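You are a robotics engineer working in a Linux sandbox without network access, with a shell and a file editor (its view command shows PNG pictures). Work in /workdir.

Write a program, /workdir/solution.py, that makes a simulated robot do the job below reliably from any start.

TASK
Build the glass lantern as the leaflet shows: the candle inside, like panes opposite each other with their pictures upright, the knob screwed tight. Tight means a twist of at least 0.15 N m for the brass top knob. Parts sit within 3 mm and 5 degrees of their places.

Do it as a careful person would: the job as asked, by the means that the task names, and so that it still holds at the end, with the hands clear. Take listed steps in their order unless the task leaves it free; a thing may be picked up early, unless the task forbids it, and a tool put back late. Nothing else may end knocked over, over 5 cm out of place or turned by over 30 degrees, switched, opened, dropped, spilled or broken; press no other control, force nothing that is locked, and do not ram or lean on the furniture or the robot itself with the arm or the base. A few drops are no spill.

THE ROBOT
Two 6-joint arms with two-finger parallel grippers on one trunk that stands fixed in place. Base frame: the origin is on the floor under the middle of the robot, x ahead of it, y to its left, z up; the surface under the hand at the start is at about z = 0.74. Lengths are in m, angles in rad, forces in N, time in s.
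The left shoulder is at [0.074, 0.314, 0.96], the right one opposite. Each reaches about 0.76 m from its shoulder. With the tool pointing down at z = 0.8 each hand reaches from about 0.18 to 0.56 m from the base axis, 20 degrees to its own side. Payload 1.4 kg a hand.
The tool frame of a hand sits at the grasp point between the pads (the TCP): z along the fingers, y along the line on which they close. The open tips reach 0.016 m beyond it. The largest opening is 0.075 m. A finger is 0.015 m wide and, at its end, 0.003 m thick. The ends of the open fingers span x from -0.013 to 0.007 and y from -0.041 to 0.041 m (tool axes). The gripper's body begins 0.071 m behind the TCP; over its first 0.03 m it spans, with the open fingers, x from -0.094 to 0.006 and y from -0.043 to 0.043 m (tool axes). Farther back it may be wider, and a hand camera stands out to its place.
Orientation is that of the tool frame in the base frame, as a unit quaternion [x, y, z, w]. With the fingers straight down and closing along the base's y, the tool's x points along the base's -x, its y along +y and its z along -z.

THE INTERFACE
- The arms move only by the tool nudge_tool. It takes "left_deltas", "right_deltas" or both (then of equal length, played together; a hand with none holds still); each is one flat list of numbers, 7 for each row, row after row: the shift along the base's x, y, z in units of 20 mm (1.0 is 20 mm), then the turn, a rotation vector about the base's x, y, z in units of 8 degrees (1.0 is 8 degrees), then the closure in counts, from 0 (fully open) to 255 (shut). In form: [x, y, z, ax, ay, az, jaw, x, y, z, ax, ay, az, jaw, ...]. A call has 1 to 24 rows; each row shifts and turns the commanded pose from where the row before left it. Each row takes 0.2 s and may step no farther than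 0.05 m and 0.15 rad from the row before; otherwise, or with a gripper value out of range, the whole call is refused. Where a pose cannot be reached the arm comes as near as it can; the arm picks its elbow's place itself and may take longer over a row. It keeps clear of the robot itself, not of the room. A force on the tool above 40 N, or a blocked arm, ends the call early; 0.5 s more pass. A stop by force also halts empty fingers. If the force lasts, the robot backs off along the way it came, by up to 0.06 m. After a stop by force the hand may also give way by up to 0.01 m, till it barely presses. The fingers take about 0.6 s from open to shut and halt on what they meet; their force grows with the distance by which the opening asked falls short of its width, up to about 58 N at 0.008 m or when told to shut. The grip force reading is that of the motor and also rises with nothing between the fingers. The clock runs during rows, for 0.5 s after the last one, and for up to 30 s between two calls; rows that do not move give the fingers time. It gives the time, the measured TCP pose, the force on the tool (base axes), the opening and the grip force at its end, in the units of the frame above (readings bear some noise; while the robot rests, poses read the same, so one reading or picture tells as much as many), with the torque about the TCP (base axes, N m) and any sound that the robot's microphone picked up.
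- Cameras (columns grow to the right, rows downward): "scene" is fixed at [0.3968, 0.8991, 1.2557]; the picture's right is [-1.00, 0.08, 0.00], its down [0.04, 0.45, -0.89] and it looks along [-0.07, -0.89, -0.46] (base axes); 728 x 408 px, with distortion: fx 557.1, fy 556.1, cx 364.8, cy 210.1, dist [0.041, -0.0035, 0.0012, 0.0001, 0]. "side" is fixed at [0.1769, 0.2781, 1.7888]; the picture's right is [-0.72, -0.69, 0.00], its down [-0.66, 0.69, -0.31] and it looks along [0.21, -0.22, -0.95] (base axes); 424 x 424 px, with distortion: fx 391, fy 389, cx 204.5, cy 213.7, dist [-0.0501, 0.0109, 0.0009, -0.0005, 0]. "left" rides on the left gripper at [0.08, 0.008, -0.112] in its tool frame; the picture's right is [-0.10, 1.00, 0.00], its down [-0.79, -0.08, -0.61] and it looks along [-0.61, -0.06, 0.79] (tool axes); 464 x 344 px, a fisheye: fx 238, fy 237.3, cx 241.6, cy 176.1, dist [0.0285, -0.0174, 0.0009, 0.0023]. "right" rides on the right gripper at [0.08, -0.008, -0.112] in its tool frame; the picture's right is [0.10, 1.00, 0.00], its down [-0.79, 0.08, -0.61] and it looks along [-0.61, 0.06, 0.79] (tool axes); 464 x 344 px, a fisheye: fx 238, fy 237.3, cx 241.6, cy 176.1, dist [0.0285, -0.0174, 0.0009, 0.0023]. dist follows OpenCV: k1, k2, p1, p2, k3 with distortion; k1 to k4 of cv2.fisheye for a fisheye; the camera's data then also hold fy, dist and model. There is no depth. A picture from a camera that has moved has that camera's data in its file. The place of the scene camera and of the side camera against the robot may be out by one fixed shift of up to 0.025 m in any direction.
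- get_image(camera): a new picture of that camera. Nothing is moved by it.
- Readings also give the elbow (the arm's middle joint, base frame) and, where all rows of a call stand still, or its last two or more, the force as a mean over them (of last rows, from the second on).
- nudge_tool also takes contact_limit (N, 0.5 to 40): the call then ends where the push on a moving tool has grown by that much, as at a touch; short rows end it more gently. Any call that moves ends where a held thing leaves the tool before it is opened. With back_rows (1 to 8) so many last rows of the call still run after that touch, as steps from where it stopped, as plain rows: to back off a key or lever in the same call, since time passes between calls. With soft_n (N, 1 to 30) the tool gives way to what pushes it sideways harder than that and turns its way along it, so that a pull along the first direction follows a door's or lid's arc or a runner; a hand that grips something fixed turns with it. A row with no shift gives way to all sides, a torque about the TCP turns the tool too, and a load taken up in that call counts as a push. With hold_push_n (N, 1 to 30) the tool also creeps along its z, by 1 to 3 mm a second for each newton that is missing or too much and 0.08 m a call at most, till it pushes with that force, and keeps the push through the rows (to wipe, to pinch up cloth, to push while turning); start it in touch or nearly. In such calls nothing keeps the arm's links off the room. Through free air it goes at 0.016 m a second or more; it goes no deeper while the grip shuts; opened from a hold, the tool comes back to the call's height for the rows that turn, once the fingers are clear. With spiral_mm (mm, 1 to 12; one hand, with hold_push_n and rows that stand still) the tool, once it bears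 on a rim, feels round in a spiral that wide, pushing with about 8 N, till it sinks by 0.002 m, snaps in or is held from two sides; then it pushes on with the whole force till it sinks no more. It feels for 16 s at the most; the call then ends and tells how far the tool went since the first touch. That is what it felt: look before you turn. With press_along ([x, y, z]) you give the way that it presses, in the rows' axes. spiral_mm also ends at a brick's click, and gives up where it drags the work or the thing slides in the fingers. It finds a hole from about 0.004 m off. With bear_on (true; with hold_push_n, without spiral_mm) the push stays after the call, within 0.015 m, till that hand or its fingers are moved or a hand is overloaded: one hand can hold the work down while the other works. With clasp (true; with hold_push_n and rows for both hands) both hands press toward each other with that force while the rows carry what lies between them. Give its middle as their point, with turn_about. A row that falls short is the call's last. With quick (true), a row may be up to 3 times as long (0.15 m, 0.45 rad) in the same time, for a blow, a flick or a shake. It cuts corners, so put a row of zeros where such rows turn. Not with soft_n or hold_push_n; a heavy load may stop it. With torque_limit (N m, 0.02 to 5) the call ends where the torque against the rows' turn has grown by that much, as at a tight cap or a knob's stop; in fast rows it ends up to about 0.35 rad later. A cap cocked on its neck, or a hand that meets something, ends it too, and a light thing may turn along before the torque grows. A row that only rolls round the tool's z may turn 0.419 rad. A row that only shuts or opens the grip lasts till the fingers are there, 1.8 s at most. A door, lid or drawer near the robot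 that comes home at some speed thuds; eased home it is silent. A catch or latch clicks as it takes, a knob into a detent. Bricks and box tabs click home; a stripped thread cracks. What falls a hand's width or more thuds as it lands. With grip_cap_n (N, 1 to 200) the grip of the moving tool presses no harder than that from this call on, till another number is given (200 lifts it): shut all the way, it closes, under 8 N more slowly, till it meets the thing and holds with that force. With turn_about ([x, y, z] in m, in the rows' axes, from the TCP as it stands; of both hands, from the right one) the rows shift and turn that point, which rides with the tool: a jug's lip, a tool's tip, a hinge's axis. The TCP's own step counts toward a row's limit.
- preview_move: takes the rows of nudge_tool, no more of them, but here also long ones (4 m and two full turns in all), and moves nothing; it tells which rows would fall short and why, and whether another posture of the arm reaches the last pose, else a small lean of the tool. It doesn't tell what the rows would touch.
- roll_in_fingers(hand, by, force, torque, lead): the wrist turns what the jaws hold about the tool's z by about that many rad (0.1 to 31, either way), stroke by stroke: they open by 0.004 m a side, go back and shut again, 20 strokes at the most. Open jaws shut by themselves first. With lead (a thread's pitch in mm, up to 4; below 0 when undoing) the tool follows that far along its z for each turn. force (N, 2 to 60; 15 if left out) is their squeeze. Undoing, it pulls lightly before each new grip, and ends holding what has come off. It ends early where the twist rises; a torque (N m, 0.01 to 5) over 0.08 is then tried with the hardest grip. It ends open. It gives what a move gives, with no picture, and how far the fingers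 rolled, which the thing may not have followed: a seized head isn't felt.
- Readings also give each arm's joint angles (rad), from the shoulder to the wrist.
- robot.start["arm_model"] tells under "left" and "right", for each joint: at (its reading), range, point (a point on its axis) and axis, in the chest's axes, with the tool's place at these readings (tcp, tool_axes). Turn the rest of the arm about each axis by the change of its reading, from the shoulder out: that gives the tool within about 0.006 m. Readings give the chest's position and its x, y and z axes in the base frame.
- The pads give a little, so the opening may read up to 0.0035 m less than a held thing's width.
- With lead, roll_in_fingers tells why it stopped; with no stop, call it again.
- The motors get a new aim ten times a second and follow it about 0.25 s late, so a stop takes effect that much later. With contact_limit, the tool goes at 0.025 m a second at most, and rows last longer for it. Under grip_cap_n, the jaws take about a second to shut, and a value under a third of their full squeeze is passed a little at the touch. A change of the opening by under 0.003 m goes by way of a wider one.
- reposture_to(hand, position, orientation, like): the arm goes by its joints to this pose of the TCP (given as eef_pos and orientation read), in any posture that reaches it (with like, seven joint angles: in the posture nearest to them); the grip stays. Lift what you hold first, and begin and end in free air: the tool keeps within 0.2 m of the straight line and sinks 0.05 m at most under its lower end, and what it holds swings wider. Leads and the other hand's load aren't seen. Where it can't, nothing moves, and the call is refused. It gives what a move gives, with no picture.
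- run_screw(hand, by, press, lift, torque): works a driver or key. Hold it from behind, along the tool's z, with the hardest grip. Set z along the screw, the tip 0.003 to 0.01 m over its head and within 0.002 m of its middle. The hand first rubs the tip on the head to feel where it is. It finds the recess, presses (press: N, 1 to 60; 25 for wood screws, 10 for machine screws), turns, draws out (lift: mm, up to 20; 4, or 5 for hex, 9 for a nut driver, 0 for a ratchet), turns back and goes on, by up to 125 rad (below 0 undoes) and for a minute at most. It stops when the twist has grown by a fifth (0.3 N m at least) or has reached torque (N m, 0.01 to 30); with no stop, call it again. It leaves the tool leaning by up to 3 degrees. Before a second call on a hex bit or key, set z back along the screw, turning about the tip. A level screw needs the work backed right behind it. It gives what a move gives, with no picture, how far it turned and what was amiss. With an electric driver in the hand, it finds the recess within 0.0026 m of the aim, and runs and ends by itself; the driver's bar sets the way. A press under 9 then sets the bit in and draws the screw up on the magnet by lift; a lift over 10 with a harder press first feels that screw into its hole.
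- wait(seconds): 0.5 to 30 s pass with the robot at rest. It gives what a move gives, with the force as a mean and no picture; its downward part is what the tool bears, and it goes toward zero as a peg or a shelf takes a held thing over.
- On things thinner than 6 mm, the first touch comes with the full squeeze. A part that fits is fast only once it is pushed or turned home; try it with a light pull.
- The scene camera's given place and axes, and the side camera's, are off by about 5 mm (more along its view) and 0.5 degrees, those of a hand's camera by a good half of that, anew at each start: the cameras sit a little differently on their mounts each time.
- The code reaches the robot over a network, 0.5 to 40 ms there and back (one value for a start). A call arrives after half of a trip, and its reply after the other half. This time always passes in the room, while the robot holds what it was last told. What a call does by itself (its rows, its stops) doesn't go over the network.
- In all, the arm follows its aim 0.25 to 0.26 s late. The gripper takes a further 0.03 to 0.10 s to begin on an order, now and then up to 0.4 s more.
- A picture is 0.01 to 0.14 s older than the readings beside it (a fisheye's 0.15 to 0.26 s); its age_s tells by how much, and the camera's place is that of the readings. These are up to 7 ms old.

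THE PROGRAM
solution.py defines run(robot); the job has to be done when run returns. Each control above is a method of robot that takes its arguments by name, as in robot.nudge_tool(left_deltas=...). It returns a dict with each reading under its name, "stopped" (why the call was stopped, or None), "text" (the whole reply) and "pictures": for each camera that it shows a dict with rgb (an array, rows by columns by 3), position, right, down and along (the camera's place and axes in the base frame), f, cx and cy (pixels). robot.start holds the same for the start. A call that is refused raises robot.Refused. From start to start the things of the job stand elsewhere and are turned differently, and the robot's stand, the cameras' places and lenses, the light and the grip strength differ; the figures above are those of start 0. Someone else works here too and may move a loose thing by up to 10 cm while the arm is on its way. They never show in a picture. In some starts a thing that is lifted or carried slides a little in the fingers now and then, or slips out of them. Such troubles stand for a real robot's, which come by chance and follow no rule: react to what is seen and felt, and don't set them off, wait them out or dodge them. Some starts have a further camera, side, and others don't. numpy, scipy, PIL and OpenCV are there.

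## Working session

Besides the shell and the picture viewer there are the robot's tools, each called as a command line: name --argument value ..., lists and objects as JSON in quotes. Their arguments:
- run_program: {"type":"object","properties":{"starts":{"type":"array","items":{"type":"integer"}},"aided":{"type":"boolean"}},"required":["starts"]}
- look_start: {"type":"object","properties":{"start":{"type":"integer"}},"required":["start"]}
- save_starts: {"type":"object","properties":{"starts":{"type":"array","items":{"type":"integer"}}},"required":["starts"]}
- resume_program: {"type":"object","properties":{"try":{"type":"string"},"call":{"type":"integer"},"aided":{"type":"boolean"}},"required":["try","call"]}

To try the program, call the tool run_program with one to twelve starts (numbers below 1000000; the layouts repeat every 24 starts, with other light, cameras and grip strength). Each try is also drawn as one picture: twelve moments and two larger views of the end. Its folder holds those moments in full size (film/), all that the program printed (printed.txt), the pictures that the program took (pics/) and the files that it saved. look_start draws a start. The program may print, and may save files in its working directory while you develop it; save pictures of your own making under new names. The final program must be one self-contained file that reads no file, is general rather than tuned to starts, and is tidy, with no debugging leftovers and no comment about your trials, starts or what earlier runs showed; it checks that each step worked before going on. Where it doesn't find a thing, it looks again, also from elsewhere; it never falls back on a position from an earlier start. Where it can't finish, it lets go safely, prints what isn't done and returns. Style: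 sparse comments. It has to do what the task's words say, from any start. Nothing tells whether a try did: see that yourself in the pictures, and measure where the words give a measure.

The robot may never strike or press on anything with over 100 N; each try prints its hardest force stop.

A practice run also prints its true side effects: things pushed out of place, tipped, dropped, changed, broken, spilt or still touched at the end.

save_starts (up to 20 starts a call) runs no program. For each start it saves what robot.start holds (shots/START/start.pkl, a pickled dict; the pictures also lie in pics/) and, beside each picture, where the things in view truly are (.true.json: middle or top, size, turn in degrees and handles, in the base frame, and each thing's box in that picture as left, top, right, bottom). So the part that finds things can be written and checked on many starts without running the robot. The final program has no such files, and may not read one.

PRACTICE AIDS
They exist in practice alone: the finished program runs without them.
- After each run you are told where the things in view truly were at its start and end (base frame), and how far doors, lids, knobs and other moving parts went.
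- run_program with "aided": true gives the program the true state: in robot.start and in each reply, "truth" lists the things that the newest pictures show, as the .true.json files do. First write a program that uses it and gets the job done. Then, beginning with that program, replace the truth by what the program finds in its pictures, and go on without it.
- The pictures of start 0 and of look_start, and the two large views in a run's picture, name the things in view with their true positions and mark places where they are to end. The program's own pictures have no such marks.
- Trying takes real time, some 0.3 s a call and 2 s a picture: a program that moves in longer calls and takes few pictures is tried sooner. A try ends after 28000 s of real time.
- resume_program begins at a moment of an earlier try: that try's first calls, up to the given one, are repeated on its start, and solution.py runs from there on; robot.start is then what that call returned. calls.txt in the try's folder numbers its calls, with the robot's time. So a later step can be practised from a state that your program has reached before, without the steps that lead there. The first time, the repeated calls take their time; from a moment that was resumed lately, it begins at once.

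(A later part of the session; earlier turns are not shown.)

```bash
cd /workdir; cat src/i_fit.py
```

```text
# ---------------------------------------------------------------- fitting parts in

POST_SEATS = [S @ shift(0.05, 0.05, 0.026) for S in turns(4)]
PANE_SEATS = [S @ shift(0, 0.05, 0.026) for S in turns(4)]
CUP_SEAT, CANDLE_SEAT, ROOF_SEAT, COWL_SEAT, KNOB_SEAT = (up(z) for z in (0.014, 0.0175, 0.146, 0.178, 0.194))
THREAD, PITCH = 0.006, 0.001
TIGHT = 0.23  # N m beyond the running friction, well over the 0.15 asked for
Work = collections.namedtuple('Work', 'match quality parts drift debug')


class Fitter(Hands):
    """Lowering a held part into its seat, steered by what the cameras see of both."""

    work_match, proven = 1, ()

    def seated(self):
        return [thing for thing in self.things if thing.seat is not None]

    def set_plinth(self, T):
        self.plinth.pose = T
        for thing in self.seated():
            thing.pose = T @ thing.seat @ thing.play

    def supports(self, thing, seat):
        """The loose parts of the lantern into or onto which this one goes."""
        if thing.name in ('pane', 'roof'):
            return [post for post in self.seated() if post.name == 'post' and norm((post.seat - seat)[:2, 3]) < 0.08]
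        return [self.roof] if thing.name in ('cowl', 'knob') else []

    def target(self, thing, seat):
        """The seat's pose, shifted and turned as the tops of its supports stand."""
        supports = self.supports(thing, seat)
        if not supports:
            return self.plinth.pose @ seat
        due, found = (np.array([apply(inv(seat) @ part.seat @ (part.play if loose else np.eye(4)), part.shape.bounds[1] * Z)
                                for part in supports]) for loose in (False, True))
        turn = np.median(np.cross(due, found - due)[:, 2] / ((due[:, :2] ** 2).sum(1) + 5e-5))
        return self.plinth.pose @ seat @ pose(rz(turn), np.median(found - due, 0) * [1, 1, 0])

    def fit_work(self, views, reach, seed=np.eye(4)):
        """One fit of the lantern and its loose parts; a second view may be out of line with the first."""
        was, centre = self.plinth.pose, self.plinth.middle + 0.1 * Z
        base = Link(blend(was, up(TABLE - was[2, 3]) @ levelled(was), 0.2), [0.002, 0.002, 7e-4, 0.004, 0.004, 0.015], seed @ was)
        parts = {self.plinth: [base]}
        for thing in self.seated():
            if thing.name in ('post', 'roof'):
                parts[thing] = [base, Link(thing.seat @ blend(thing.play, np.eye(4), 0.2), [4e-4, 4e-4, 2e-4, 0.004, 0.004, 0.02])]
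        if self.roof in parts and self.cowl.seat is not None:
            parts[self.cowl] = parts[self.roof] + [Link(inv(self.roof.seat) @ self.cowl.seat, [3e-4] * 2 + [1e-4] * 4)]
        drift = [Link(shift(*centre), [0.002] * 3 + [0.008] * 3), Link(shift(*-centre))]
        tie = {self.roof: [Link(self.roof.pose, IN_JAWS)]} if views[0].arm.held is self.roof else {}  # held, it hides most of the lantern
        sights = [(view, thing.shape, drift * (view is not views[0]) + links, self.others(thing))
                  for view in views for thing, links in (parts | tie).items()]
        matches, counts = (values.reshape(len(views), -1)[:, :len(parts)] for values in adjust(sights, reach)[:2])
        quality = dict(zip(parts, ((matches * counts).sum(0) + 5) / (counts.sum(0) + 10)))
        return Work((matches * counts).sum() / (counts.sum() + 10), quality, parts, drift[0].pose @ drift[1].pose, (sights, matches, counts))

    def sight_work(self, views, fresh=False):
        """Corrects the lantern's pose by the pictures, from several starts if need be; gives how well its parts show."""
        work = self.fit_work(views, 4)
        if fresh or work.match < 0.85 * self.work_match:
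            starts = [(8, np.eye(4))] + [(5, shift(*0.005 * S[:3, 0])) for S in turns(6 * (work.match < 0.7))]
            best = max((self.fit_work(views, *start) for start in starts), key=lambda work: work.match)
            work = best if best.match > work.match + 0.02 else work
            self.work_match = work.match
        self.debug = work.debug
        if max(work.quality[self.plinth], work.quality.get(self.roof, 0)) < 0.45:
            self.plinth.lose('is not where it was')
        for thing, links in list(work.parts.items())[1:]:
            if work.quality[thing] > 0.4:
                thing.play = functools.reduce(np.matmul, [link.pose for link in links[1:]], inv(thing.seat))
        self.set_plinth(work.parts[self.plinth][0].pose)
        for view in views[1:]:
            view.place(inv(work.drift) @ view.drift)
            view.arm.drift = view.drift
        return work.quality

    def watch(self, holder, seat):
        """Brings the free hand to where it sees the held part and its supports from the side."""
        arm, thing = holder.other, holder.held
        lowest, hover = holder.solve(self.plinth.pose @ seat @ inv(holder.grip)), holder.q
        across, hand = holder.tool()[:3, 1], Hand(FULL_OPENING)
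        worth = (lambda way: 1) if thing is self.roof else (lambda way: abs(way @ across))
        arm.jaw, places = FULL_OPENING, self.viewpoints(arm, self.supports(thing, seat) + [thing], (0.24, 0.28, 0.33), (10, 22, 34), worth)
        places = (T for T in places if min([self.clearance(arm, arm.solve(T), hand, alone=False) for holder.q in np.linspace(lowest, hover, 4)]) > 0.015)
        for T in itertools.islice(places, 5):
            with contextlib.suppress(Trouble):
                return self.travel(arm, T, alone=False)
        raise Trouble('the %s cannot be watched' % thing.name)

    def offset(self, arm, seat, first=False, fresh=False):
        """Looks at the held part and the lantern; gives how the part lies against its seat."""
        thing = arm.held
        views = [arm.look()] + [arm.other.look() for _ in range(thing.name in WATCHED)]
        if first and thing is self.roof:
            self.sight_held(arm, views[:1], True)
        quality = self.sight_work(views, first)
        for support in self.supports(thing, seat) if thing is not self.roof else ():
            faint = quality[support] < 0.3 and support not in self.proven
            if faint and filling(views, support.shape, support.pose, others=self.others(support))[0] < 0.35:
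                support.done = False
                raise Trouble('the %s does not show in its place' % support.name)
        if self.sight_held(arm, views, fresh).match < 0.4 and fresh:
            raise Trouble('the %s does not show in the fingers' % thing.name)
        return untwist(inv(self.target(thing, seat)) @ thing.pose)

    def over(self, arm, seat, place):
        """The tool pose that holds the part at a place relative to its seat."""
        return self.target(arm.held, seat) @ shift(*place) @ inv(arm.grip)

    def align(self, arm, seat, aside):
        """Brings the held part just above its entry, set aside along the line of sight, where the pictures tell least."""
        watched, height = arm.held.name in WATCHED, HOLDS[arm.held.name].entry + 0.005
        self.offset(arm, seat, True, watched)
        miss = aside * unit((inv(self.target(arm.held, seat)) @ arm.tool())[:3, 0] * [1, 1, 0])
        for k in range(4):
            arm.settle(self.over(arm, seat, miss + height * Z), 8e-4, arm.grip[:3, 3])
            off = self.offset(arm, seat, False, watched)
            if norm(off[:2] - miss[:2]) < 0.001 + 1e-4 * k and norm(off[3:]) < 0.012 + 0.003 * k:
                break
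        return miss

    def lower(self, arm, seat, miss, attempt):
        """Lowers the held part by stages; tells whether it went home."""
        entry, loose = HOLDS[arm.held.name].entry, arm.held is self.candle
        levels = [entry - depth for depth in (0.007, 0.018, 0.07, 0.105) if entry > depth] + [-0.001 if loose else -0.005]
        for level in levels:
            if level < entry - 0.04:  # near their feet the posts cannot give way
                arm.slide(self.plinth.pose @ seat @ up(level) @ inv(arm.grip), 0.004, level < 0, contact_limit=16)
            else:
                arm.slide(self.over(arm, seat, miss + level * Z), 0.002 if level > entry - 0.02 else 0.004, level != levels[0], contact_limit=16)
            if arm.held is self.knob:
                return self.caught(arm)
            if loose and level == levels[1] and (inv(self.target(arm.held, seat)) @ arm.held.pose)[2, 3] < 0.008:  # nothing centres it
                arm.settle(self.over(arm, seat, level * Z), 5e-4, arm.grip[:3, 3])
            off = self.offset(arm, seat)
            if off[2] < 0.015 < entry - 0.04:  # drawn out again, a pane could take a post along
                return True
            if not -0.0035 < off[2] < max(level + 0.0065, min(0.005, 0.6 * entry + 4e-4 * attempt)) or norm(off[3:5]) > 0.06:
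                return False
        return True

    def insert(self, arm, seat):
        """Takes the held part to its seat; tells whether it went home."""
        thing, entry = arm.held, HOLDS[arm.held.name].entry
        places = [self.over(arm, seat, (entry + HOVER + h * (thing.name in WATCHED)) * Z) for h in (0.02, 0.015, 0.01, 0.005, 0)]
        self.travel(arm, next((T for T in places if leeway(arm.solve(T)) > 0.01), places[-1]))  # the part may have slid down
        if thing.name in WATCHED:
            self.watch(arm, seat)
        for attempt, aside in enumerate((0, 0, 0.0012, -0.0012, 0.002, -0.002)):
            miss, home = self.align(arm, seat, aside), False
            try:
                home = self.lower(arm, seat, miss, attempt)
            finally:
                if arm.held and not home:
                    rise = entry + 0.008 - (inv(self.target(thing, seat)) @ arm.tool(arm.goal) @ arm.grip)[2, 3]
                    arm.slide(shift(*rise * self.plinth.pose[:3, 2]) @ arm.tool(arm.goal), 0.004, loaded=True)
            if home:
                return True
        return False

    def misfit(self, thing, seat, views):
        """How the part lies against a seat, or None if it does not show there."""
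        self.sight_work(views)
        due, views = self.target(thing, seat), views[-1:] if thing.name == 'pane' else views
        fit = Fit(views, thing.shape, due, [0.002] * 3 + [0.02] * 3, 5, self.others(thing))
        filled = filling(views, thing.shape, due, others=self.others(thing))[0] > 0.5
        if fit.count and fit.match > (0.2 if filled and thing is self.knob else 0.4):
            return untwist(inv(due) @ fit.pose)
        return np.zeros(6) if filled and thing.name == 'pane' else None

    def sits(self, thing, seat, views=()):
        """Whether a part that no hand holds sits in a seat: by these views, or else as seen from two sides."""
        slack = {'pane': [0.004, 0.004, 0.003], 'roof': [0.004, 0.004, 0.001], 'knob': THREAD * Z}.get(thing.name, 0)  # the posts have play
        if norm((self.plinth.pose @ seat - thing.pose)[:3, 3]) > 0.012 or self.holder(thing):
            return False
        for again in (False, True):
            views = self.look_at(self.nearest_arm(thing), [thing], 0.2, 2) if again else views
            off = self.misfit(thing, seat, views) if views else None
            if off is not None and norm((abs(off[:3]) - slack).clip(0)) < 0.0025 + 5e-4 * again and norm(off[3:5]) < rad(4 + again):
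                return True
        return False

    def leaning_pane(self):
        """A seated pane that has tipped over in the sockets' play, together with its posts, if there is one."""
        def match(pane, angle):
            tipped = self.plinth.pose @ pane.seat @ pose(rx(angle)) @ inv(pane.seat)
            fits = [Fit(views, POST, tipped @ post.seat, [0.001, 0.001, 5e-4, 0.006, 0.006, 0.02], 4, self.others(post))
                    for post in self.supports(pane, pane.seat)]
            return sum(fit.match * fit.count for fit in fits) / (sum(fit.count for fit in fits) + 10)

        views = self.look_at(self.right if self.left.held else self.left, self.posts, 0.24, 2)
        if not views:
            return None
        self.sight_work(views, True)
        gains = {pane: max(match(pane, angle) for angle in (-0.1, -0.07, 0.07, 0.1)) - match(pane, 0) for pane in self.panes if pane.done}
        return max(gains, key=gains.get) if max(gains.values()) > 0.05 else None

    def true_walls(self):
        """Sets leaning walls upright by closing the fingers loosely around their panes; tells whether there were any."""
        for count in range(3 * any(pane.done for pane in self.panes)):
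            pane = self.leaning_pane()
            plan = pane and self.plan(pane, pane.pose, 0, arms=[arm for arm in self.arms if not arm.held])
            if not plan:
                return count > 0
            arm, tool, distance = plan.arm, self.plinth.pose @ aligned(pane.seat, inv(self.plinth.pose) @ plan.start, 2) @ plan.grasp, HOLDS['pane'].approach
            arm.jaw = 0.045
            self.travel(arm, back(tool, distance))
            self.close_in(arm, tool, distance)
            for opening in (0.025, 0.012, 0.005):
                arm.set_jaw(opening)
            self.let_go(arm, 0.015)
        return True

    # ---- the knob

    def caught(self, arm):
        """Whether the knob has taken the thread, so that the roof follows a light pull."""
        def heights():
            view = arm.look()
            roof = max((Fit([view], ROOF, self.roof.pose, [0.002] * 3 + [0.01] * 3, 4, self.others(self.roof), up(z) @ self.roof.pose)
                        for z in (0, 0.003)), key=lambda fit: fit.match)
            return np.array([arm.tool()[2, 3], roof.pose[2, 3]])

        down, low = arm.tool(arm.goal), heights()
        while (rise := arm.tool()[2, 3] - low[0]) < 0.0025 and arm.tool(arm.goal)[2, 3] < low[0] + 0.008:
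            arm.slide(up(max(0.0015, low[0] + 0.002 - arm.tool(arm.goal)[2, 3])) @ arm.tool(arm.goal), 0.003, loaded=True)
        follows = (heights() - low)[1] > 0.5 * rise
        if follows:
            arm.slide(down, 0.003, loaded=True)
        return follows

    def screw(self):
        """Runs the knob down its thread stroke by stroke and tightens it."""
        knob, grasp = self.knob, grasps(self.knob, 0)[0]

        def at(angle):
            return self.target(knob, knob.seat) @ pose(rz(-angle), -5e-4 * Z) @ grasp

        def turn(a, b, step, **options):
            return arm.follow([arm.solve(at(angle)) for angle in np.linspace(a, b, int(abs(b - a) / step) + 2)[1:]], True, **options)

        def nearest():
            return min(np.linspace(first, last, 100), key=lambda angle: norm(arm.solve(at(angle)) - arm.q))

        arm = self.holder(knob)
        if arm and not np.allclose(arm.plan.grasp, grasp):  # a slanted hand cannot turn it
            self.let_go(arm, jaws_for(knob, 0.014))
        if not self.holder(knob):
            arm, knob.seat = max(itertools.product(self.arms, [knob.seat @ S for S in turns(12)]),
                                 key=lambda pair: leeway(pair[0].solve(back(self.plinth.pose @ pair[1] @ grasp, 0.02))))
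        first, last = (max([0] + list(itertools.takewhile(lambda a: leeway(arm.solve(at(way * a))) > 0.06, np.arange(0.1, 4, 0.1)))) * way
                       for way in (-1, 1))
        gripping, arm.held, running = arm.held is knob, None, []
        if not gripping:
            arm.jaw = jaws_for(knob, 0.02)
            self.travel(arm, back(at(0), HOLDS['knob'].approach))
            self.sight_work([arm.look()], True)
            self.close_in(arm, at(0), 0.02)
        for _ in range(int(2 * np.pi * THREAD / PITCH * 1.6 / max(last - first, 0.5)) + 2):
            free = not gripping or turn(nearest(), last, 0.08, rest=0, torque_limit=0.12)
            running += [arm.torque[2]] * (free and gripping)
            arm.set_jaw(jaws_for(knob, 0.014))
            turn(nearest(), first, 0.14)
            arm.settle(at(first))
            off = self.misfit(knob, knob.seat, [arm.look()])
            if off is None:
                self.let_go(arm, FULL_OPENING)
                knob.lose('does not show between the fingers')
            knob.seat = knob.seat @ up(off[2])
            home, gripping, twists = not free and knob.seat[2, 3] < KNOB_SEAT[2, 3] + 0.0018, True, [0]
            arm.settle(at(first))
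            arm.set_jaw(0, grip_cap_n=50 if home else 20)
            for angle in np.arange(first, min(last, first + 1.2), 0.04) if home else ():
                turn(angle, angle + 0.04, 0.04, rest=3)
                twists.append(arm.torque[2] - np.median(running or [0.05]))
                if np.mean(twists[-2:]) > TIGHT:
                    return self.let_go(arm, jaws_for(knob, 0.02))
        self.let_go(arm, FULL_OPENING)
        raise Trouble('the knob does not come tight')
```

```bash
cd /workdir; cat src/j_job.py
```

```text
# ---------------------------------------------------------------- the job

YAWS = rad(np.arange(0, 90, 15))
SLANT = 14


class Builder(Fitter):
    def reach(self, arm, thing, T, pitches):
        """How easily the arm brings the thing down to T, with only the trunk in its way."""
        def ease(tool):
            gap = self.fixtures[0].distance(apply(back(tool, hold.approach), HAND_RIND)).min() - 0.007
            return min(15 * gap, *(leeway(arm.solve(up(h) @ tool)) for h in (0, max(hold.entry + HOVER, hold.approach))))

        hold = HOLDS[thing.name]
        return max(ease(T @ S @ grasps(thing, pitch)[0]) - abs(pitch) / 400 for pitch in pitches for S in turns(thing.shape.folds))

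    def stroke(self, x, y):
        """How far a hand could turn above the knob of a lantern that stood here."""
        above, grasp = shift(x, y, TABLE + THREAD + HOLDS['knob'].approach) @ KNOB_SEAT, grasps(self.knob, 0)[0]
        runs = (itertools.groupby(2 * [leeway(arm.solve(above @ S @ grasp)) > 0.04 for S in turns(18)]) for arm in self.arms)
        return max(sum(run) for _, run in itertools.chain(*runs)) * np.pi / 9

    def in_way(self, thing, site):
        """How far the thing keeps from the plinth's edge, were the plinth at the site."""
        outline = apply(inv(site) @ thing.pose, thing.shape.rind)[:, :2]
        return abs(outline).max(1).min() - 0.07

    def sites(self):
        """Places for the lantern with room around them and within easy reach, the best first."""
        found, small, stroke = [], [self.cup, self.candle, self.cowl, self.knob], functools.cache(self.stroke)
        for x, y, yaw in itertools.product(np.arange(0.25, 0.44, 0.015), np.arange(-0.09, 0.22, 0.015), YAWS):
            T = pose(rz(yaw), [x, y, TABLE])
            room = min(0.03, apply(T, PLINTH.hull)[:, 0].min() - self.depth[0] + 0.015, self.in_way(self.roof, T))
            room = min([room] + [self.in_way(board, T) for board in self.boards if room > 0.008])
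            if room > 0.008 and stroke(x, y):
                ease = min(self.reach(self.left, self.panes[0], T @ seat, PITCHES[:1] + PITCHES[1:8:2]) for seat in PANE_SEATS)
                ease = min(ease, self.reach(self.right, self.roof, T @ ROOF_SEAT, (0, -20, 20)), 0.2)
                ease += min(0, 10 * ease) + 0.05 * min(stroke(x, y), 3)
                crowd = [thing for thing in small if self.in_way(thing, T) < 0.022]
                ease += 0.15 * np.sin(2 * yaw)  # set corner first, all walls face the watching hand
                found.append((ease + 2 * room - 0.03 * len(crowd) - 0.03 * norm((T - self.plinth.pose)[:3, 3]), crowd, T))
        return sorted(found, key=lambda item: -item[0])

    def spots(self, thing, site):
        """Free level places for a part, those that both arms reach best first."""
        found, radius = [], 0.07 if thing.shape is POST else thing.shape.bounds[1][0]
        for x, y in itertools.product(np.arange(self.depth[0] + radius + 0.025, 0.56, 0.02), np.arange(-0.45, 0.3, 0.02)):
            place = np.array([x, y, TABLE + 0.011])
            rack, board = (board.distance(place - 0.005 * Z)[0] for board in self.boards)
            inside = (self.boards[1].shape.bounds[1] - abs(apply(inv(self.boards[1].pose), place)))[:2].min()
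            room = min(other.distance(place + 0.008 * Z)[0] for other in self.things + self.fixtures[1:] if other is not thing)
            room = min(room, rack, abs(apply(inv(site), place)[:2]).max() - 0.09, board + 0.01 if inside < 0 else inside + 0.02) - radius
            if room > 0.022:
                cost = max(np.hypot(x - 0.06, y - 0.3), np.hypot(x - 0.06, y + 0.3)) - min(room, 0.05)
                found.append((cost, shift(x, y, TABLE + 0.012 * (inside > 0))))
        return [T for _, T in sorted(found, key=lambda item: item[0])]

    def fetch(self, thing, goal, rise, pitches=PITCHES):
        """Picks the thing up with a grasp that suits the goal too, or returns None if there is no such grasp."""
        for arm in self.arms:
            if arm.held not in (None, thing):
                self.set_down(arm, arm.plan.start)
        for _ in range(5):
            if arm := self.holder(thing):
                askew = thing.shape.folds > 4 and norm(untwist(arm.grip @ arm.plan.grasp) * [1, 1, 1, 0.05, 0.05, 0.05]) > 0.007
                grasp = up(0.003) @ inv(arm.grip) if askew else arm.plan.grasp
                end = self.best_turn(arm, thing, goal, jaws_for(thing, 0.016), grasp, rise)[1]
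                return None if end is None else arm.plan._replace(end=end)
            plan = self.plan(thing, goal, rise, pitches)
            if plan is None:
                return None
            self.pick(thing, plan)
        raise Trouble('the %s keeps moving' % thing.name)

    def stage(self, thing, site, suits=lambda: True):
        """Moves the thing to a free spot: one that suits, or else one from which more can be done.

        The hand cannot lie flat enough for a full quarter turn, so a toppled part is let go at a slant and rocks the rest of the way."""
        def slanted(degrees):
            return [T @ S @ tipped(thing.shape, degrees) for T in spots[::3] for S in turns(8)]

        def rises():
            return thing.shape.folds > 4 and bool(self.plan(thing, thing.pose, LIFT))

        spots = [T for T in self.spots(thing, site) if norm((T - thing.pose)[:3, 3]) > 0.05]
        spots, rounds = spots[:20] + spots[20::max(1, len(spots) // 40)], []
        toppled, inverted = lean(thing.pose) > 1, lean(thing.pose) > 2.5
        if rises() or thing.shape.folds > 4 and self.holder(thing):
            rounds += [(spots, PITCHES, suits), (spots, PITCHES, None)] * (not toppled) + [(slanted(SLANT), PITCHES, None)]
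        if toppled:
            rounds += [(slanted(88)[:80], ACROSS, None)] * (inverted and thing in (self.cup, self.cowl))  # narrow rims
            rounds += [(slanted(90 + SLANT * inverted), ACROSS, lambda: rises() or suits())] + [(slanted(180), ACROSS, None)] * inverted
        for goals, pitches, good in rounds:
            for T in goals:
                thing.pose, was = settled(thing.shape, T), thing.pose
                worthwhile, thing.pose = not good or good(), was
                plan = worthwhile and self.fetch(thing, T, LIFT, pitches)
                if plan:
                    return self.set_down(plan.arm, plan.end)
        raise Trouble('there is no way to carry the %s' % thing.name)

    def place_plinth(self):
        """Clears a site and moves the plinth there; both arms then take their bearings on it."""
        sites, options = self.sites(), []
        for yaw in YAWS:
            for worth, crowd, site in [option for option in sites if abs(heading(option[2]) - yaw) < 0.01][:8]:
                if self.plan(self.plinth, site, LIFT) and (cost := self.choose_sides(site)[0]) < 50:
                    options.append((worth - 0.03 * cost, crowd, site))
                    break
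        if not options:
            raise Trouble('there is no place for the lantern')
        _, crowd, site = max(options, key=lambda option: option[0])
        for thing in crowd:
            self.stage(thing, site)
        plan = self.fetch(self.plinth, site, LIFT)
        if plan is None:
            raise Trouble('there is no way to carry the plinth')
        self.set_down(plan.arm, plan.end)
        for view in self.look_at(self.left, [self.plinth], 0.26, 3) + self.look_at(self.right, [self.plinth], 0.26, 2):
            view.place()
            fit = search([view], PLINTH, [self.plinth.pose], 0.01, [0.01] * 3 + [0.05] * 3, self.others(self.plinth))
            if fit.match > 0.75:
                self.calibration.add(view, self.plinth, fit)
        cost, self.sides = self.choose_sides(self.plinth.pose)
        if cost > 50:
            raise Trouble('not all sides of the plinth can be reached')
        self.placed = True

    def bring(self, thing, seat):
        """Picks the part up for its seat, by way of free spots where one grasp will not do."""
        pitches = (0,) if thing is self.knob else PITCHES + (60, -60, 70, -70) * (thing.shape is POST)
        task = thing, self.plinth.pose @ seat, HOLDS[thing.name].entry + HOVER, pitches
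        for _ in range(4):
            plan = self.fetch(*task)
            if plan:
                return plan
            self.stage(thing, self.plinth.pose, lambda: self.plan(*task))
        raise Trouble('there is no way to carry the %s' % thing.name)

    def fit_in(self, thing, seat):
        seat = aligned(seat, inv(self.plinth.pose) @ thing.pose, thing.shape.folds)
        if self.sits(thing, seat) or thing.name in ('pane', 'roof') and self.true_walls() and self.sits(thing, seat):
            self.proven += (thing,)
        else:
            thing.seat, plan = None, self.bring(thing, seat)
            arm, seat = plan.arm, aligned(seat, inv(self.plinth.pose) @ plan.end, thing.shape.folds)
            if not self.insert(arm, seat):
                if thing.shape.folds > 4:
                    self.stage(thing, self.plinth.pose)
                raise Trouble('the %s would not go in' % thing.name)
            self.proven = ()
            if thing is not self.knob:
                self.let_go(arm, jaws_for(thing, 0.012))
                thing.pose = self.plinth.pose @ seat
                if not self.sits(thing, seat, [arm.look()] + [arm.other.look() for _ in range(thing.name in WATCHED)]):
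                    thing.lose('does not sit in its place')
        thing.seat, thing.pose = seat, self.plinth.pose @ seat
        if thing is self.knob:
            self.screw()
        thing.done = True

    def choose_sides(self, site):
        """The cost and the seats of the easiest way to set the panes: like ones opposite, the one nearer the watching hand last."""
        def cost(order):
            hiding = sum((site @ PANE_SEATS[k])[1, 3] - site[1, 3] for i, k in enumerate(order) if (k + 2) % 4 in order[:i])
            return sum(plans[i][k].cost if plans[i][k] else 100 for i, k in enumerate(order)) + 10 * hiding

        things, self.things = self.things, []
        plans = [[self.plan(pane, site @ seat, HOLDS['pane'].entry + HOVER) for seat in PANE_SEATS] for pane in self.panes]
        self.things = things
        best = min((order for order in itertools.permutations(range(4))
                    if len({(pane.shape, k % 2) for pane, k in zip(self.panes, order)}) == 2), key=cost)
        return cost(best), [PANE_SEATS[k] for k in best]

    def agenda(self):
        """The leaflet's steps, in their order, each until it is done: what it is called and how it goes."""
        while not self.surveyed:
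            yield 'finding the parts', self.survey
        while not self.placed:
            yield 'the plinth', self.place_plinth
        parts = [(self.cup, CUP_SEAT), (self.candle, CANDLE_SEAT), *zip(self.posts, POST_SEATS), *zip(self.panes, self.sides),
                 (self.roof, ROOF_SEAT), (self.cowl, COWL_SEAT), (self.knob, KNOB_SEAT @ up(THREAD))]
        while todo := [(thing, seat) for thing, seat in parts if not thing.done]:
            yield 'the ' + todo[0][0].name, functools.partial(self.fit_in, *todo[0])

    def attempt(self, step):
        """Looks for whatever has gone astray, then takes the step."""
        self.disengage()
        loose = [thing for thing in self.things if thing.seat is None and thing.name not in ('post', 'pane') and not self.holder(thing)]
        for arm in self.arms:
            for thing in loose * (arm.bumped and not (arm.held and arm.held.name in WATCHED)):  # one of them may have been moved
                thing.lost |= norm(thing.middle - arm.tool()[:3, 3]) < 0.22
            arm.bumped = False
        for thing in self.things:
            if thing.lost:
                self.find(thing)
                self.set_plinth(self.plinth.pose)
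        step()

    def build(self):
        """Works through the agenda; returns what could not be done, if anything."""
        failures = collections.Counter()
        for name, step in self.agenda():
            try:
                self.attempt(step)
            except Exception as trouble:
                failures.update([name, (name, str(trouble))])
                if failures[name] > 7 or failures[name, str(trouble)] > 3:
                    return '%s and all steps after it, as %s' % (name, trouble)
                print('Trying again: %s.' % trouble)

    def withdraw(self):
        """Puts back whatever is still held and takes the hands away."""
        for arm in sorted(self.arms, key=lambda arm: arm.held is not None):
            try:
                self.disengage()
                if arm.held:
                    self.set_down(arm, arm.plan.start)
                self.park(arm)
            except Exception as trouble:
                print('The %s hand is not clear: %s.' % (arm.name, trouble))


def run(robot):
    builder = Builder(robot)
    undone = builder.build()
    builder.withdraw()
    print('Not done: %s.' % undone if undone else 'The lantern is built and its knob is tight.')
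```

```bash
cd /workdir; cat src/a_geom.py src/b_shape.py
```

```text
"""Builds the glass lantern: cup, candle, posts, panes, roof, cowl and knob."""
import collections
import contextlib
import functools
import itertools

import cv2
import numpy as np
from scipy.spatial import ConvexHull
from scipy.spatial.transform import Rotation

# ---------------------------------------------------------------- geometry

X, Y, Z = np.eye(3)
DOWN = np.diag([-1.0, 1.0, -1.0])
TABLE = 0.74
rad = np.radians
norm = np.linalg.norm


class Trouble(Exception):
    """A step that did not work out."""


def rx(a):
    c, s = np.cos(a), np.sin(a)
    return np.array([[1, 0, 0], [0, c, -s], [0, s, c]])


def ry(a):
    c, s = np.cos(a), np.sin(a)
    return np.array([[c, 0, s], [0, 1, 0], [-s, 0, c]])


def rz(a):
    c, s = np.cos(a), np.sin(a)
    return np.array([[c, -s, 0], [s, c, 0], [0, 0, 1]])


def rot(v):
    return cv2.Rodrigues(np.array(v, float))[0]


def rotvec(R):
    return Rotation.from_matrix(R).as_rotvec()


def skew(v):
    return np.array([[0, -v[2], v[1]], [v[2], 0, -v[0]], [-v[1], v[0], 0]])


def unit(v):
    return v / (norm(v, axis=-1, keepdims=True) + 1e-12)


def pose(R=np.eye(3), p=0):
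    T = np.eye(4)
    T[:3, :3], T[:3, 3] = R, p
    return T


def shift(*p):
    return pose(p=p)


def inv(T):
    return pose(T[:3, :3].T, -T[:3, :3].T @ T[:3, 3])


def apply(T, points):
    return points @ T[:3, :3].T + T[:3, 3]


def twist(x):
    return pose(rot(x[3:]), x[:3])


def untwist(T):
    return np.r_[T[:3, 3], rotvec(T[:3, :3])]


def adjoint(T):
    A = np.zeros((6, 6))
    A[:3, :3] = A[3:, 3:] = T[:3, :3]
    A[:3, 3:] = skew(T[:3, 3]) @ T[:3, :3]
    return A


def blend(A, B, t):
    turn = rotvec(B[:3, :3] @ A[:3, :3].T)
    return pose(rot(t * turn) @ A[:3, :3], A[:3, 3] + t * (B[:3, 3] - A[:3, 3]))


def lean(T):
    return float(np.arccos(np.clip(T[2, 2], -1, 1)))


def heading(T):
    return np.arctan2(T[1, 0] - T[0, 1], T[0, 0] + T[1, 1])


def levelled(T):
    return pose(rz(heading(T)), T[:3, 3])


def turns(count):
    return [pose(rz(2 * np.pi * k / count)) for k in range(count)]


def aligned(T, other, folds):
    """T, turned by its own symmetry so that it points most nearly like the other pose."""
    angle, step = heading(inv(T) @ other), 2 * np.pi / folds
    return T @ pose(rz(angle if folds > 4 else step * round(angle / step)))


def corners(lo, hi):
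    return np.array(list(itertools.product(*zip(lo, hi))), float)


class Solid:
    """A convex body, kept as its bounding planes."""

    def __init__(self, points):
        self.points = np.array(points, float)
        planes = np.unique(ConvexHull(self.points).equations.round(6), axis=0)
        self.normals, self.offsets = planes[:, :3], planes[:, 3]
        self.centre = self.points.mean(0)
        self.radius = norm(self.points - self.centre, axis=1).max()

    def distance(self, points):
        return (points @ self.normals.T + self.offsets).max(1)

    def rind(self, step):
        """Points on the edges and faces, about one step apart."""
        rows = [self.points]
        for a, b, c in self.points[ConvexHull(self.points).simplices]:
            n = int(2 * max(norm(a - b), norm(b - c), norm(c - a)) / step) + 1
            rows += [a + (b - a) * i / n + np.outer(np.arange(n + 1 - i), c - a) / n for i in range(n + 1)]
        rows = np.vstack(rows)
        return rows[np.unique(np.round(rows / step), axis=0, return_index=True)[1]]

    def hides(self, points, eye, grow):
        start = points @ self.normals.T + self.offsets - grow
        end = self.normals @ eye + self.offsets - grow
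        t = start / (start - end + 1e-12)
        enter = np.where(start > end, t, 0).max(1).clip(0)
        leave = np.where(start < end, t, 1).min(1).clip(None, 1)
        return enter < leave


# ---------------------------------------------------------------- kinematics

UPPER, FORE, FORE_ANGLE = 0.264, np.hypot(0.245, 0.06), np.arctan2(0.06, 0.245)
WRIST = np.array([0.044, 0, 0.1663])
LOWEST = np.array([-1.5, -1.2, 0.3, -1.536, 0.4, -2.059])
HIGHEST = np.array([1.5, 1.7, 2.9, 1.536, 2.74, 2.059])


def chain(side, q):
    """Joint points, joint axes and tool pose; side is 1 for the left arm, -1 for the right."""
    R = rz(-side * q[0])
    base = np.array([0.06, 0.3 * side, 0.96])
    shoulder = base + 0.02 * R[:, 0]
    elbow = shoulder + R @ ry(q[1]) @ [0, 0, UPPER]
    pitch = elbow + R @ ry(q[1] + q[2] - np.pi / 2) @ [0.245, 0, 0.06]
    P = R @ ry(q[1] + q[2] + q[3] - np.pi)
    wrist = pitch - 0.074 * P[:, 2]
    Q = P @ rx(side * (q[4] - np.pi / 2))
    tool = Q @ rz(side * q[5]) @ DOWN
    axes = np.array([-side * Z, R[:, 1], R[:, 1], R[:, 1], side * P[:, 0], side * Q[:, 2]])
    return np.array([base, shoulder, elbow, pitch, wrist, wrist]), axes, pose(tool, wrist + tool @ WRIST)


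def joints_for(side, T):
    """Joint angles for a tool pose; out of reach, the elbow comes out nearly straight."""
    R = T[:3, :3]
    w = T[:3, 3] - R @ WRIST - [0.06, 0.3 * side, 0.96]
    yaw = np.arctan2(w[1], w[0])
    M = rz(-yaw) @ R @ DOWN
    phi = np.arctan2(M[0, 2], M[2, 2])
    r, z = np.hypot(w[0], w[1]) - 0.02 + 0.074 * np.sin(phi), w[2] + 0.074 * np.cos(phi)
    span = np.hypot(r, z)
    bend = np.arccos(min(0.993, max(-1, (span ** 2 - UPPER ** 2 - FORE ** 2) / (2 * UPPER * FORE))))
    lift = np.arctan2(r, z) - np.arctan2(FORE * np.sin(bend), UPPER + FORE * np.cos(bend))
    return np.array([-side * yaw, lift, bend + FORE_ANGLE, phi + np.pi - lift - bend - FORE_ANGLE,
                     np.pi / 2 - side * np.arcsin(min(1, max(-1, M[1, 2]))), side * np.arctan2(M[1, 0], M[1, 1])])


def leeway(q):
    """How far the joints keep from their limits and the elbow from being stretched."""
    return min((q - LOWEST).min(), (HIGHEST - q).min(), q[2] - 0.5)


def sag_torques(side, q):
    points, axes, tool = chain(side, q)
    places = np.array([points[1:3].mean(0), points[2:4].mean(0), points[4], apply(tool, np.array([-0.04, 0, -0.11]))])
    carried = np.array([[0, 0, 0, 0], [1.4, 1, 0.5, 1], [0, 1, 0.5, 1], [0, 0, 0.5, 1], [0, 0, 0, 1], [0, 0, 0, 1]])
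    lever = carried @ places - carried.sum(1)[:, None] * points
    return 9.81 * (axes[:, 1] * lever[:, 0] - axes[:, 0] * lever[:, 1])


# ---------------------------------------------------------------- shapes

class Shape:
    """Edges, skin and convex bodies of a part, with z along its upright axis."""

    def __init__(self, colour, folds):
        self.colour, self.folds = colour, folds
        self.edges, self.skin = np.zeros((0, 13)), np.zeros((0, 6))
        self.solids, self.cones, self.wells = [], [], []

    def line(self, a, b, face, other=None, step=0.004, sharp=True):
        """An edge between two faces; one that is not sharp shows only as an outline."""
        a, b = np.array(a, float), np.array(b, float)
        count = max(2, round(norm(b - a) / step))
        trim = min(0.0015 / norm(b - a), 0.25)
        rest = np.r_[unit(b - a), face, face if other is None else other, sharp]
        self.edges = np.vstack([self.edges] + [np.r_[a + t * (b - a), rest] for t in np.linspace(trim, 1 - trim, count)])

    def box(self, lo, hi, step=0.004, drawn=True):
        lo, hi = np.array(lo, float), np.array(hi, float)
        self.solids.append(Solid(corners(lo, hi)))
        axes = np.eye(3)
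        for i, j, k in ((0, 1, 2), (1, 2, 0), (2, 0, 1)):
            across = [np.linspace(lo[n], hi[n], 2 * max(2, int((hi[n] - lo[n]) / 0.008)) + 1)[1::2] for n in (j, k)]
            for side, level in ((-1, lo[i]), (1, hi[i])):
                points = [np.r_[level * axes[i] + u * axes[j] + v * axes[k], side * axes[i]] for u, v in itertools.product(*across)]
                self.skin = np.vstack([self.skin, points])
            for a, b in itertools.product((-1, 1), repeat=2) if drawn else ():
                p = (hi if a > 0 else lo) * axes[j] + (hi if b > 0 else lo) * axes[k]
                self.line(p + lo * axes[i], p + hi * axes[i], a * axes[j], b * axes[k], step)

    def opening(self, x, y, z, a, b):
        rim = [(x - a, y - b, z), (x + a, y - b, z), (x + a, y + b, z), (x - a, y + b, z)]
        for i in range(4):
            self.line(rim[i - 1], rim[i], Z, step=0.003)

    def ring(self, r, z, below=(0, 1), above=(0, 1), sharp=True):
        count = int(np.clip(2 * np.pi * r / 0.003, 12, 48))
        rows = [np.r_[R @ [r, 0, z], R @ Y, R @ [below[0], 0, below[1]], R @ [above[0], 0, above[1]], sharp]
                for R in map(rz, np.arange(count) * 2 * np.pi / count)]
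        self.edges = np.vstack([self.edges, rows])

    def well(self, r, floor, top):
        self.ring(r, top)
        self.wells.append((top, np.array([np.r_[S[:3, :3] @ [r, 0, floor], S[:3, 1], 0, 0, 0] for S in turns(48)])))

    def lathe(self, profile, sharp):
        """A convex turned body from (radius, height) pairs; sharp lists the pairs that are creases."""
        profile = np.array(profile, float)
        along = unit(np.diff(profile, axis=0))
        faces = np.vstack([[0, -1], along[:, ::-1] * [1, -1], [0, 1]])
        spokes = [rz(a) for a in np.arange(16) * np.pi / 8]
        self.solids.append(Solid([R @ [r, 0, z] for r, z in profile for R in spokes]))
        for i, (r, z) in enumerate(profile):
            self.ring(r, z, faces[i], faces[i + 1], i in sharp)
        self.cones += [(a, b, n) for a, b, n in zip(profile, profile[1:], faces[1:]) if norm(b - a) > 0.004]
        closed = np.vstack([[0, profile[0, 1]], profile, [0, profile[-1, 1]]])
        for a, b, n in zip(closed, closed[1:], faces):
            count = max(1, round(norm(b - a) / 0.007))
            for r, z in a + np.outer(np.arange(count) + 0.5, b - a) / count:
                self.skin = np.vstack([self.skin] + [np.r_[R @ [r, 0, z], R @ [n[0], 0, n[1]]] for R in spokes])

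    def unhidden(self, points, eye):
        return ~np.any([solid.hides(points, eye, -3e-4) for solid in self.solids] + [np.zeros(len(points))], axis=0)

    def contour(self, eye):
        """Points and directions of the edges that show from the eye, and the way out of the shape at its outline."""
        sight = unit(eye - self.edges[:, :3])
        facing = np.c_[(sight * self.edges[:, 6:9]).sum(1), (sight * self.edges[:, 9:12]).sum(1)]
        outline = facing.min(1) < 0.03
        rows = np.c_[self.edges[:, :6], (self.edges[:, 6:9] + self.edges[:, 9:12]) * outline[:, None]]
        rows = [rows[(facing.max(1) > 0.03) & ((self.edges[:, 12] > 0) | outline)]]
        for a, b, n in self.cones:
            cosine = (n[0] * a[0] - n[1] * (eye[2] - a[1])) / (n[0] * np.hypot(*eye[:2]) + 1e-12)
            for side in (-1, 1) if abs(cosine) < 0.97 else ():
                R = rz(np.arctan2(eye[1], eye[0]) + side * np.arccos(cosine))
                start, span = R @ [a[0], 0, a[1]], R @ [b[0] - a[0], 0, b[1] - a[1]]
                count = round(norm(span) / 0.0025)
                rows += [np.r_[start + span * (k + 0.5) / count, unit(span), R @ [n[0], 0, n[1]]] for k in range(count)]
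        rows = np.vstack(rows)
        rows = [rows[self.unhidden(rows[:, :3], eye)]]
        for top, floor in self.wells if eye[2] > 0.05 else ():
            passing = floor[:, :2] + (eye[:2] - floor[:, :2]) * (top - floor[0, 2]) / (eye[2] - floor[0, 2])
            rows.append(floor[norm(passing, axis=1) < floor[0, 0] - 0.001])
        points, directions, faces = np.hsplit(np.vstack(rows), 3)
        out = unit(np.cross(directions, eye - points))
        out *= np.sign((out * faces).sum(1))[:, None]
        return points, directions, out * self.unhidden(2 * (points + 0.002 * out) - eye, eye)[:, None]

    def surface(self, eye, upward):
        """Points that show the part's own colour; the flanks of wax take that of their surroundings."""
        facing = (unit(eye - self.skin[:, :3]) * self.skin[:, 3:]).sum(1)
        points = self.skin[(facing > 0.45) & (self.skin[:, 3:] @ upward > 0.5) if self.colour == 'wax' else facing > 0.3, :3]
        points = points[::len(points) // 250 + 1]
        return points[self.unhidden(points, eye)]

    def hull(self):
        return np.vstack([solid.points for solid in self.solids])

    def rind(self):
        return np.vstack([solid.rind(0.008) for solid in self.solids])

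    def bounds(self):
        return self.hull.min(0), self.hull.max(0)

    @property
    def middle(self):
        return np.mean(self.bounds, 0)


def plinth_shape():
    shape = Shape('dark', 4)
    shape.box((-0.07, -0.07, 0.0016), (0.07, 0.07, 0.026))
    shape.well(0.0268, 0.014, 0.026)
    for x, y in itertools.product((-0.05, 0.05), repeat=2):
        shape.opening(x, y, 0.026, 0.0068, 0.0068)
    return shape


def roof_shape():
    shape = Shape('dark', 4)
    shape.box((-0.067, -0.067, 0.0009), (0.067, 0.067, 0.012))
    shape.box((-0.0199, -0.0199, 0.012), (0.0199, 0.0199, 0.032), step=0.003)
    shape.box((-0.003, -0.003, 0.032), (0.003, 0.003, 0.058), drawn=False)
    for x, y in itertools.product((-0.05, 0.05), repeat=2):
        shape.opening(x, y, 0.012, 0.0068, 0.0068)
    for side in (-0.0312, 0.0312):
        shape.opening(side, 0, 0.012, 0.0032, 0.0146)
        shape.opening(0, side, 0.012, 0.0146, 0.0032)
    return shape


def post_shape():
    shape = Shape('wood', 4)
    half, groove, tenon = 0.0089, 0.0023, 0.0057
    shape.box((-half, -half, 0), (half, half, 0.12), drawn=False)
    for R in map(rz, np.arange(4) * np.pi / 2):
        shape.line(R @ [half, half, 0], R @ [half, half, 0.12], R @ X, R @ Y, step=0.006)
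        for side in (-1, 1):
            shape.line(R @ [half, side * groove, 0], R @ [half, side * groove, 0.12], R @ X, step=0.006)
            for z, end in ((0, -Z), (0.12, Z)):
                shape.line(R @ [half, side * groove, z], R @ [half, side * half, z], R @ X, end, step=0.002)
        for z, end in ((-0.0107, -Z), (0.1307, Z)):
            shape.line(R @ [tenon, -0.005, z], R @ [tenon, 0.005, z], R @ X, end, step=0.002, sharp=False)
    shape.box((-tenon, -tenon, -0.0107), (tenon, tenon, 0.1307), drawn=False)
    return shape


def slab_shape(colour, x, y, foot, top, step):
    shape = Shape(colour, 2)
    shape.box((-x, -y, foot), (x, y, top), step)
    return shape


def round_shape(colour, *pieces):
    shape = Shape(colour, 24)
    for profile, sharp in pieces:
        shape.lathe(profile, sharp)
    return shape


PLINTH, ROOF, POST = plinth_shape(), roof_shape(), post_shape()
RACK, BOARD = (slab_shape('board', 0.135, 0.12, 0.001, top, 0.006) for top in (0.018, 0.012))
PANES = [slab_shape(colour, 0.044, 0.0015, 0, 0.118, 0.004) for colour in ('orange', 'green')]
for glass in PANES:  # their rims are grey
    glass.skin = glass.skin[glass.skin[:, 4] != 0]
CANDLE = round_shape('wax', ([(0.0202, 0), (0.0202, 0.0365)], [0, 1]))
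KNOB = round_shape('brass', ([(0.0098, 0), (0.0098, 0.0145)], [0]), ([(0.014, 0.0145), (0.014, 0.024), (0.011, 0.0275)], [0]))
COWL = round_shape('copper', ([(0.0279, 0), (0.0279, 0.0098), (0.008, 0.016)], [0, 1]))
COWL.ring(0.0035, 0.016)
for underside, bore in ((KNOB, 0.003), (COWL, 0.0034), (COWL, 0.0036)):
    underside.ring(bore, 0, (0, -1), (0, -1))
CUP = round_shape('brass', ([(0.026, 0), (0.026, 0.024)], [1]))
CUP.edges = CUP.edges[CUP.edges[:, 2] > 0]  # the mirroring wall hides its foot
CUP.well(0.0228, 0.0035, 0.024)
```

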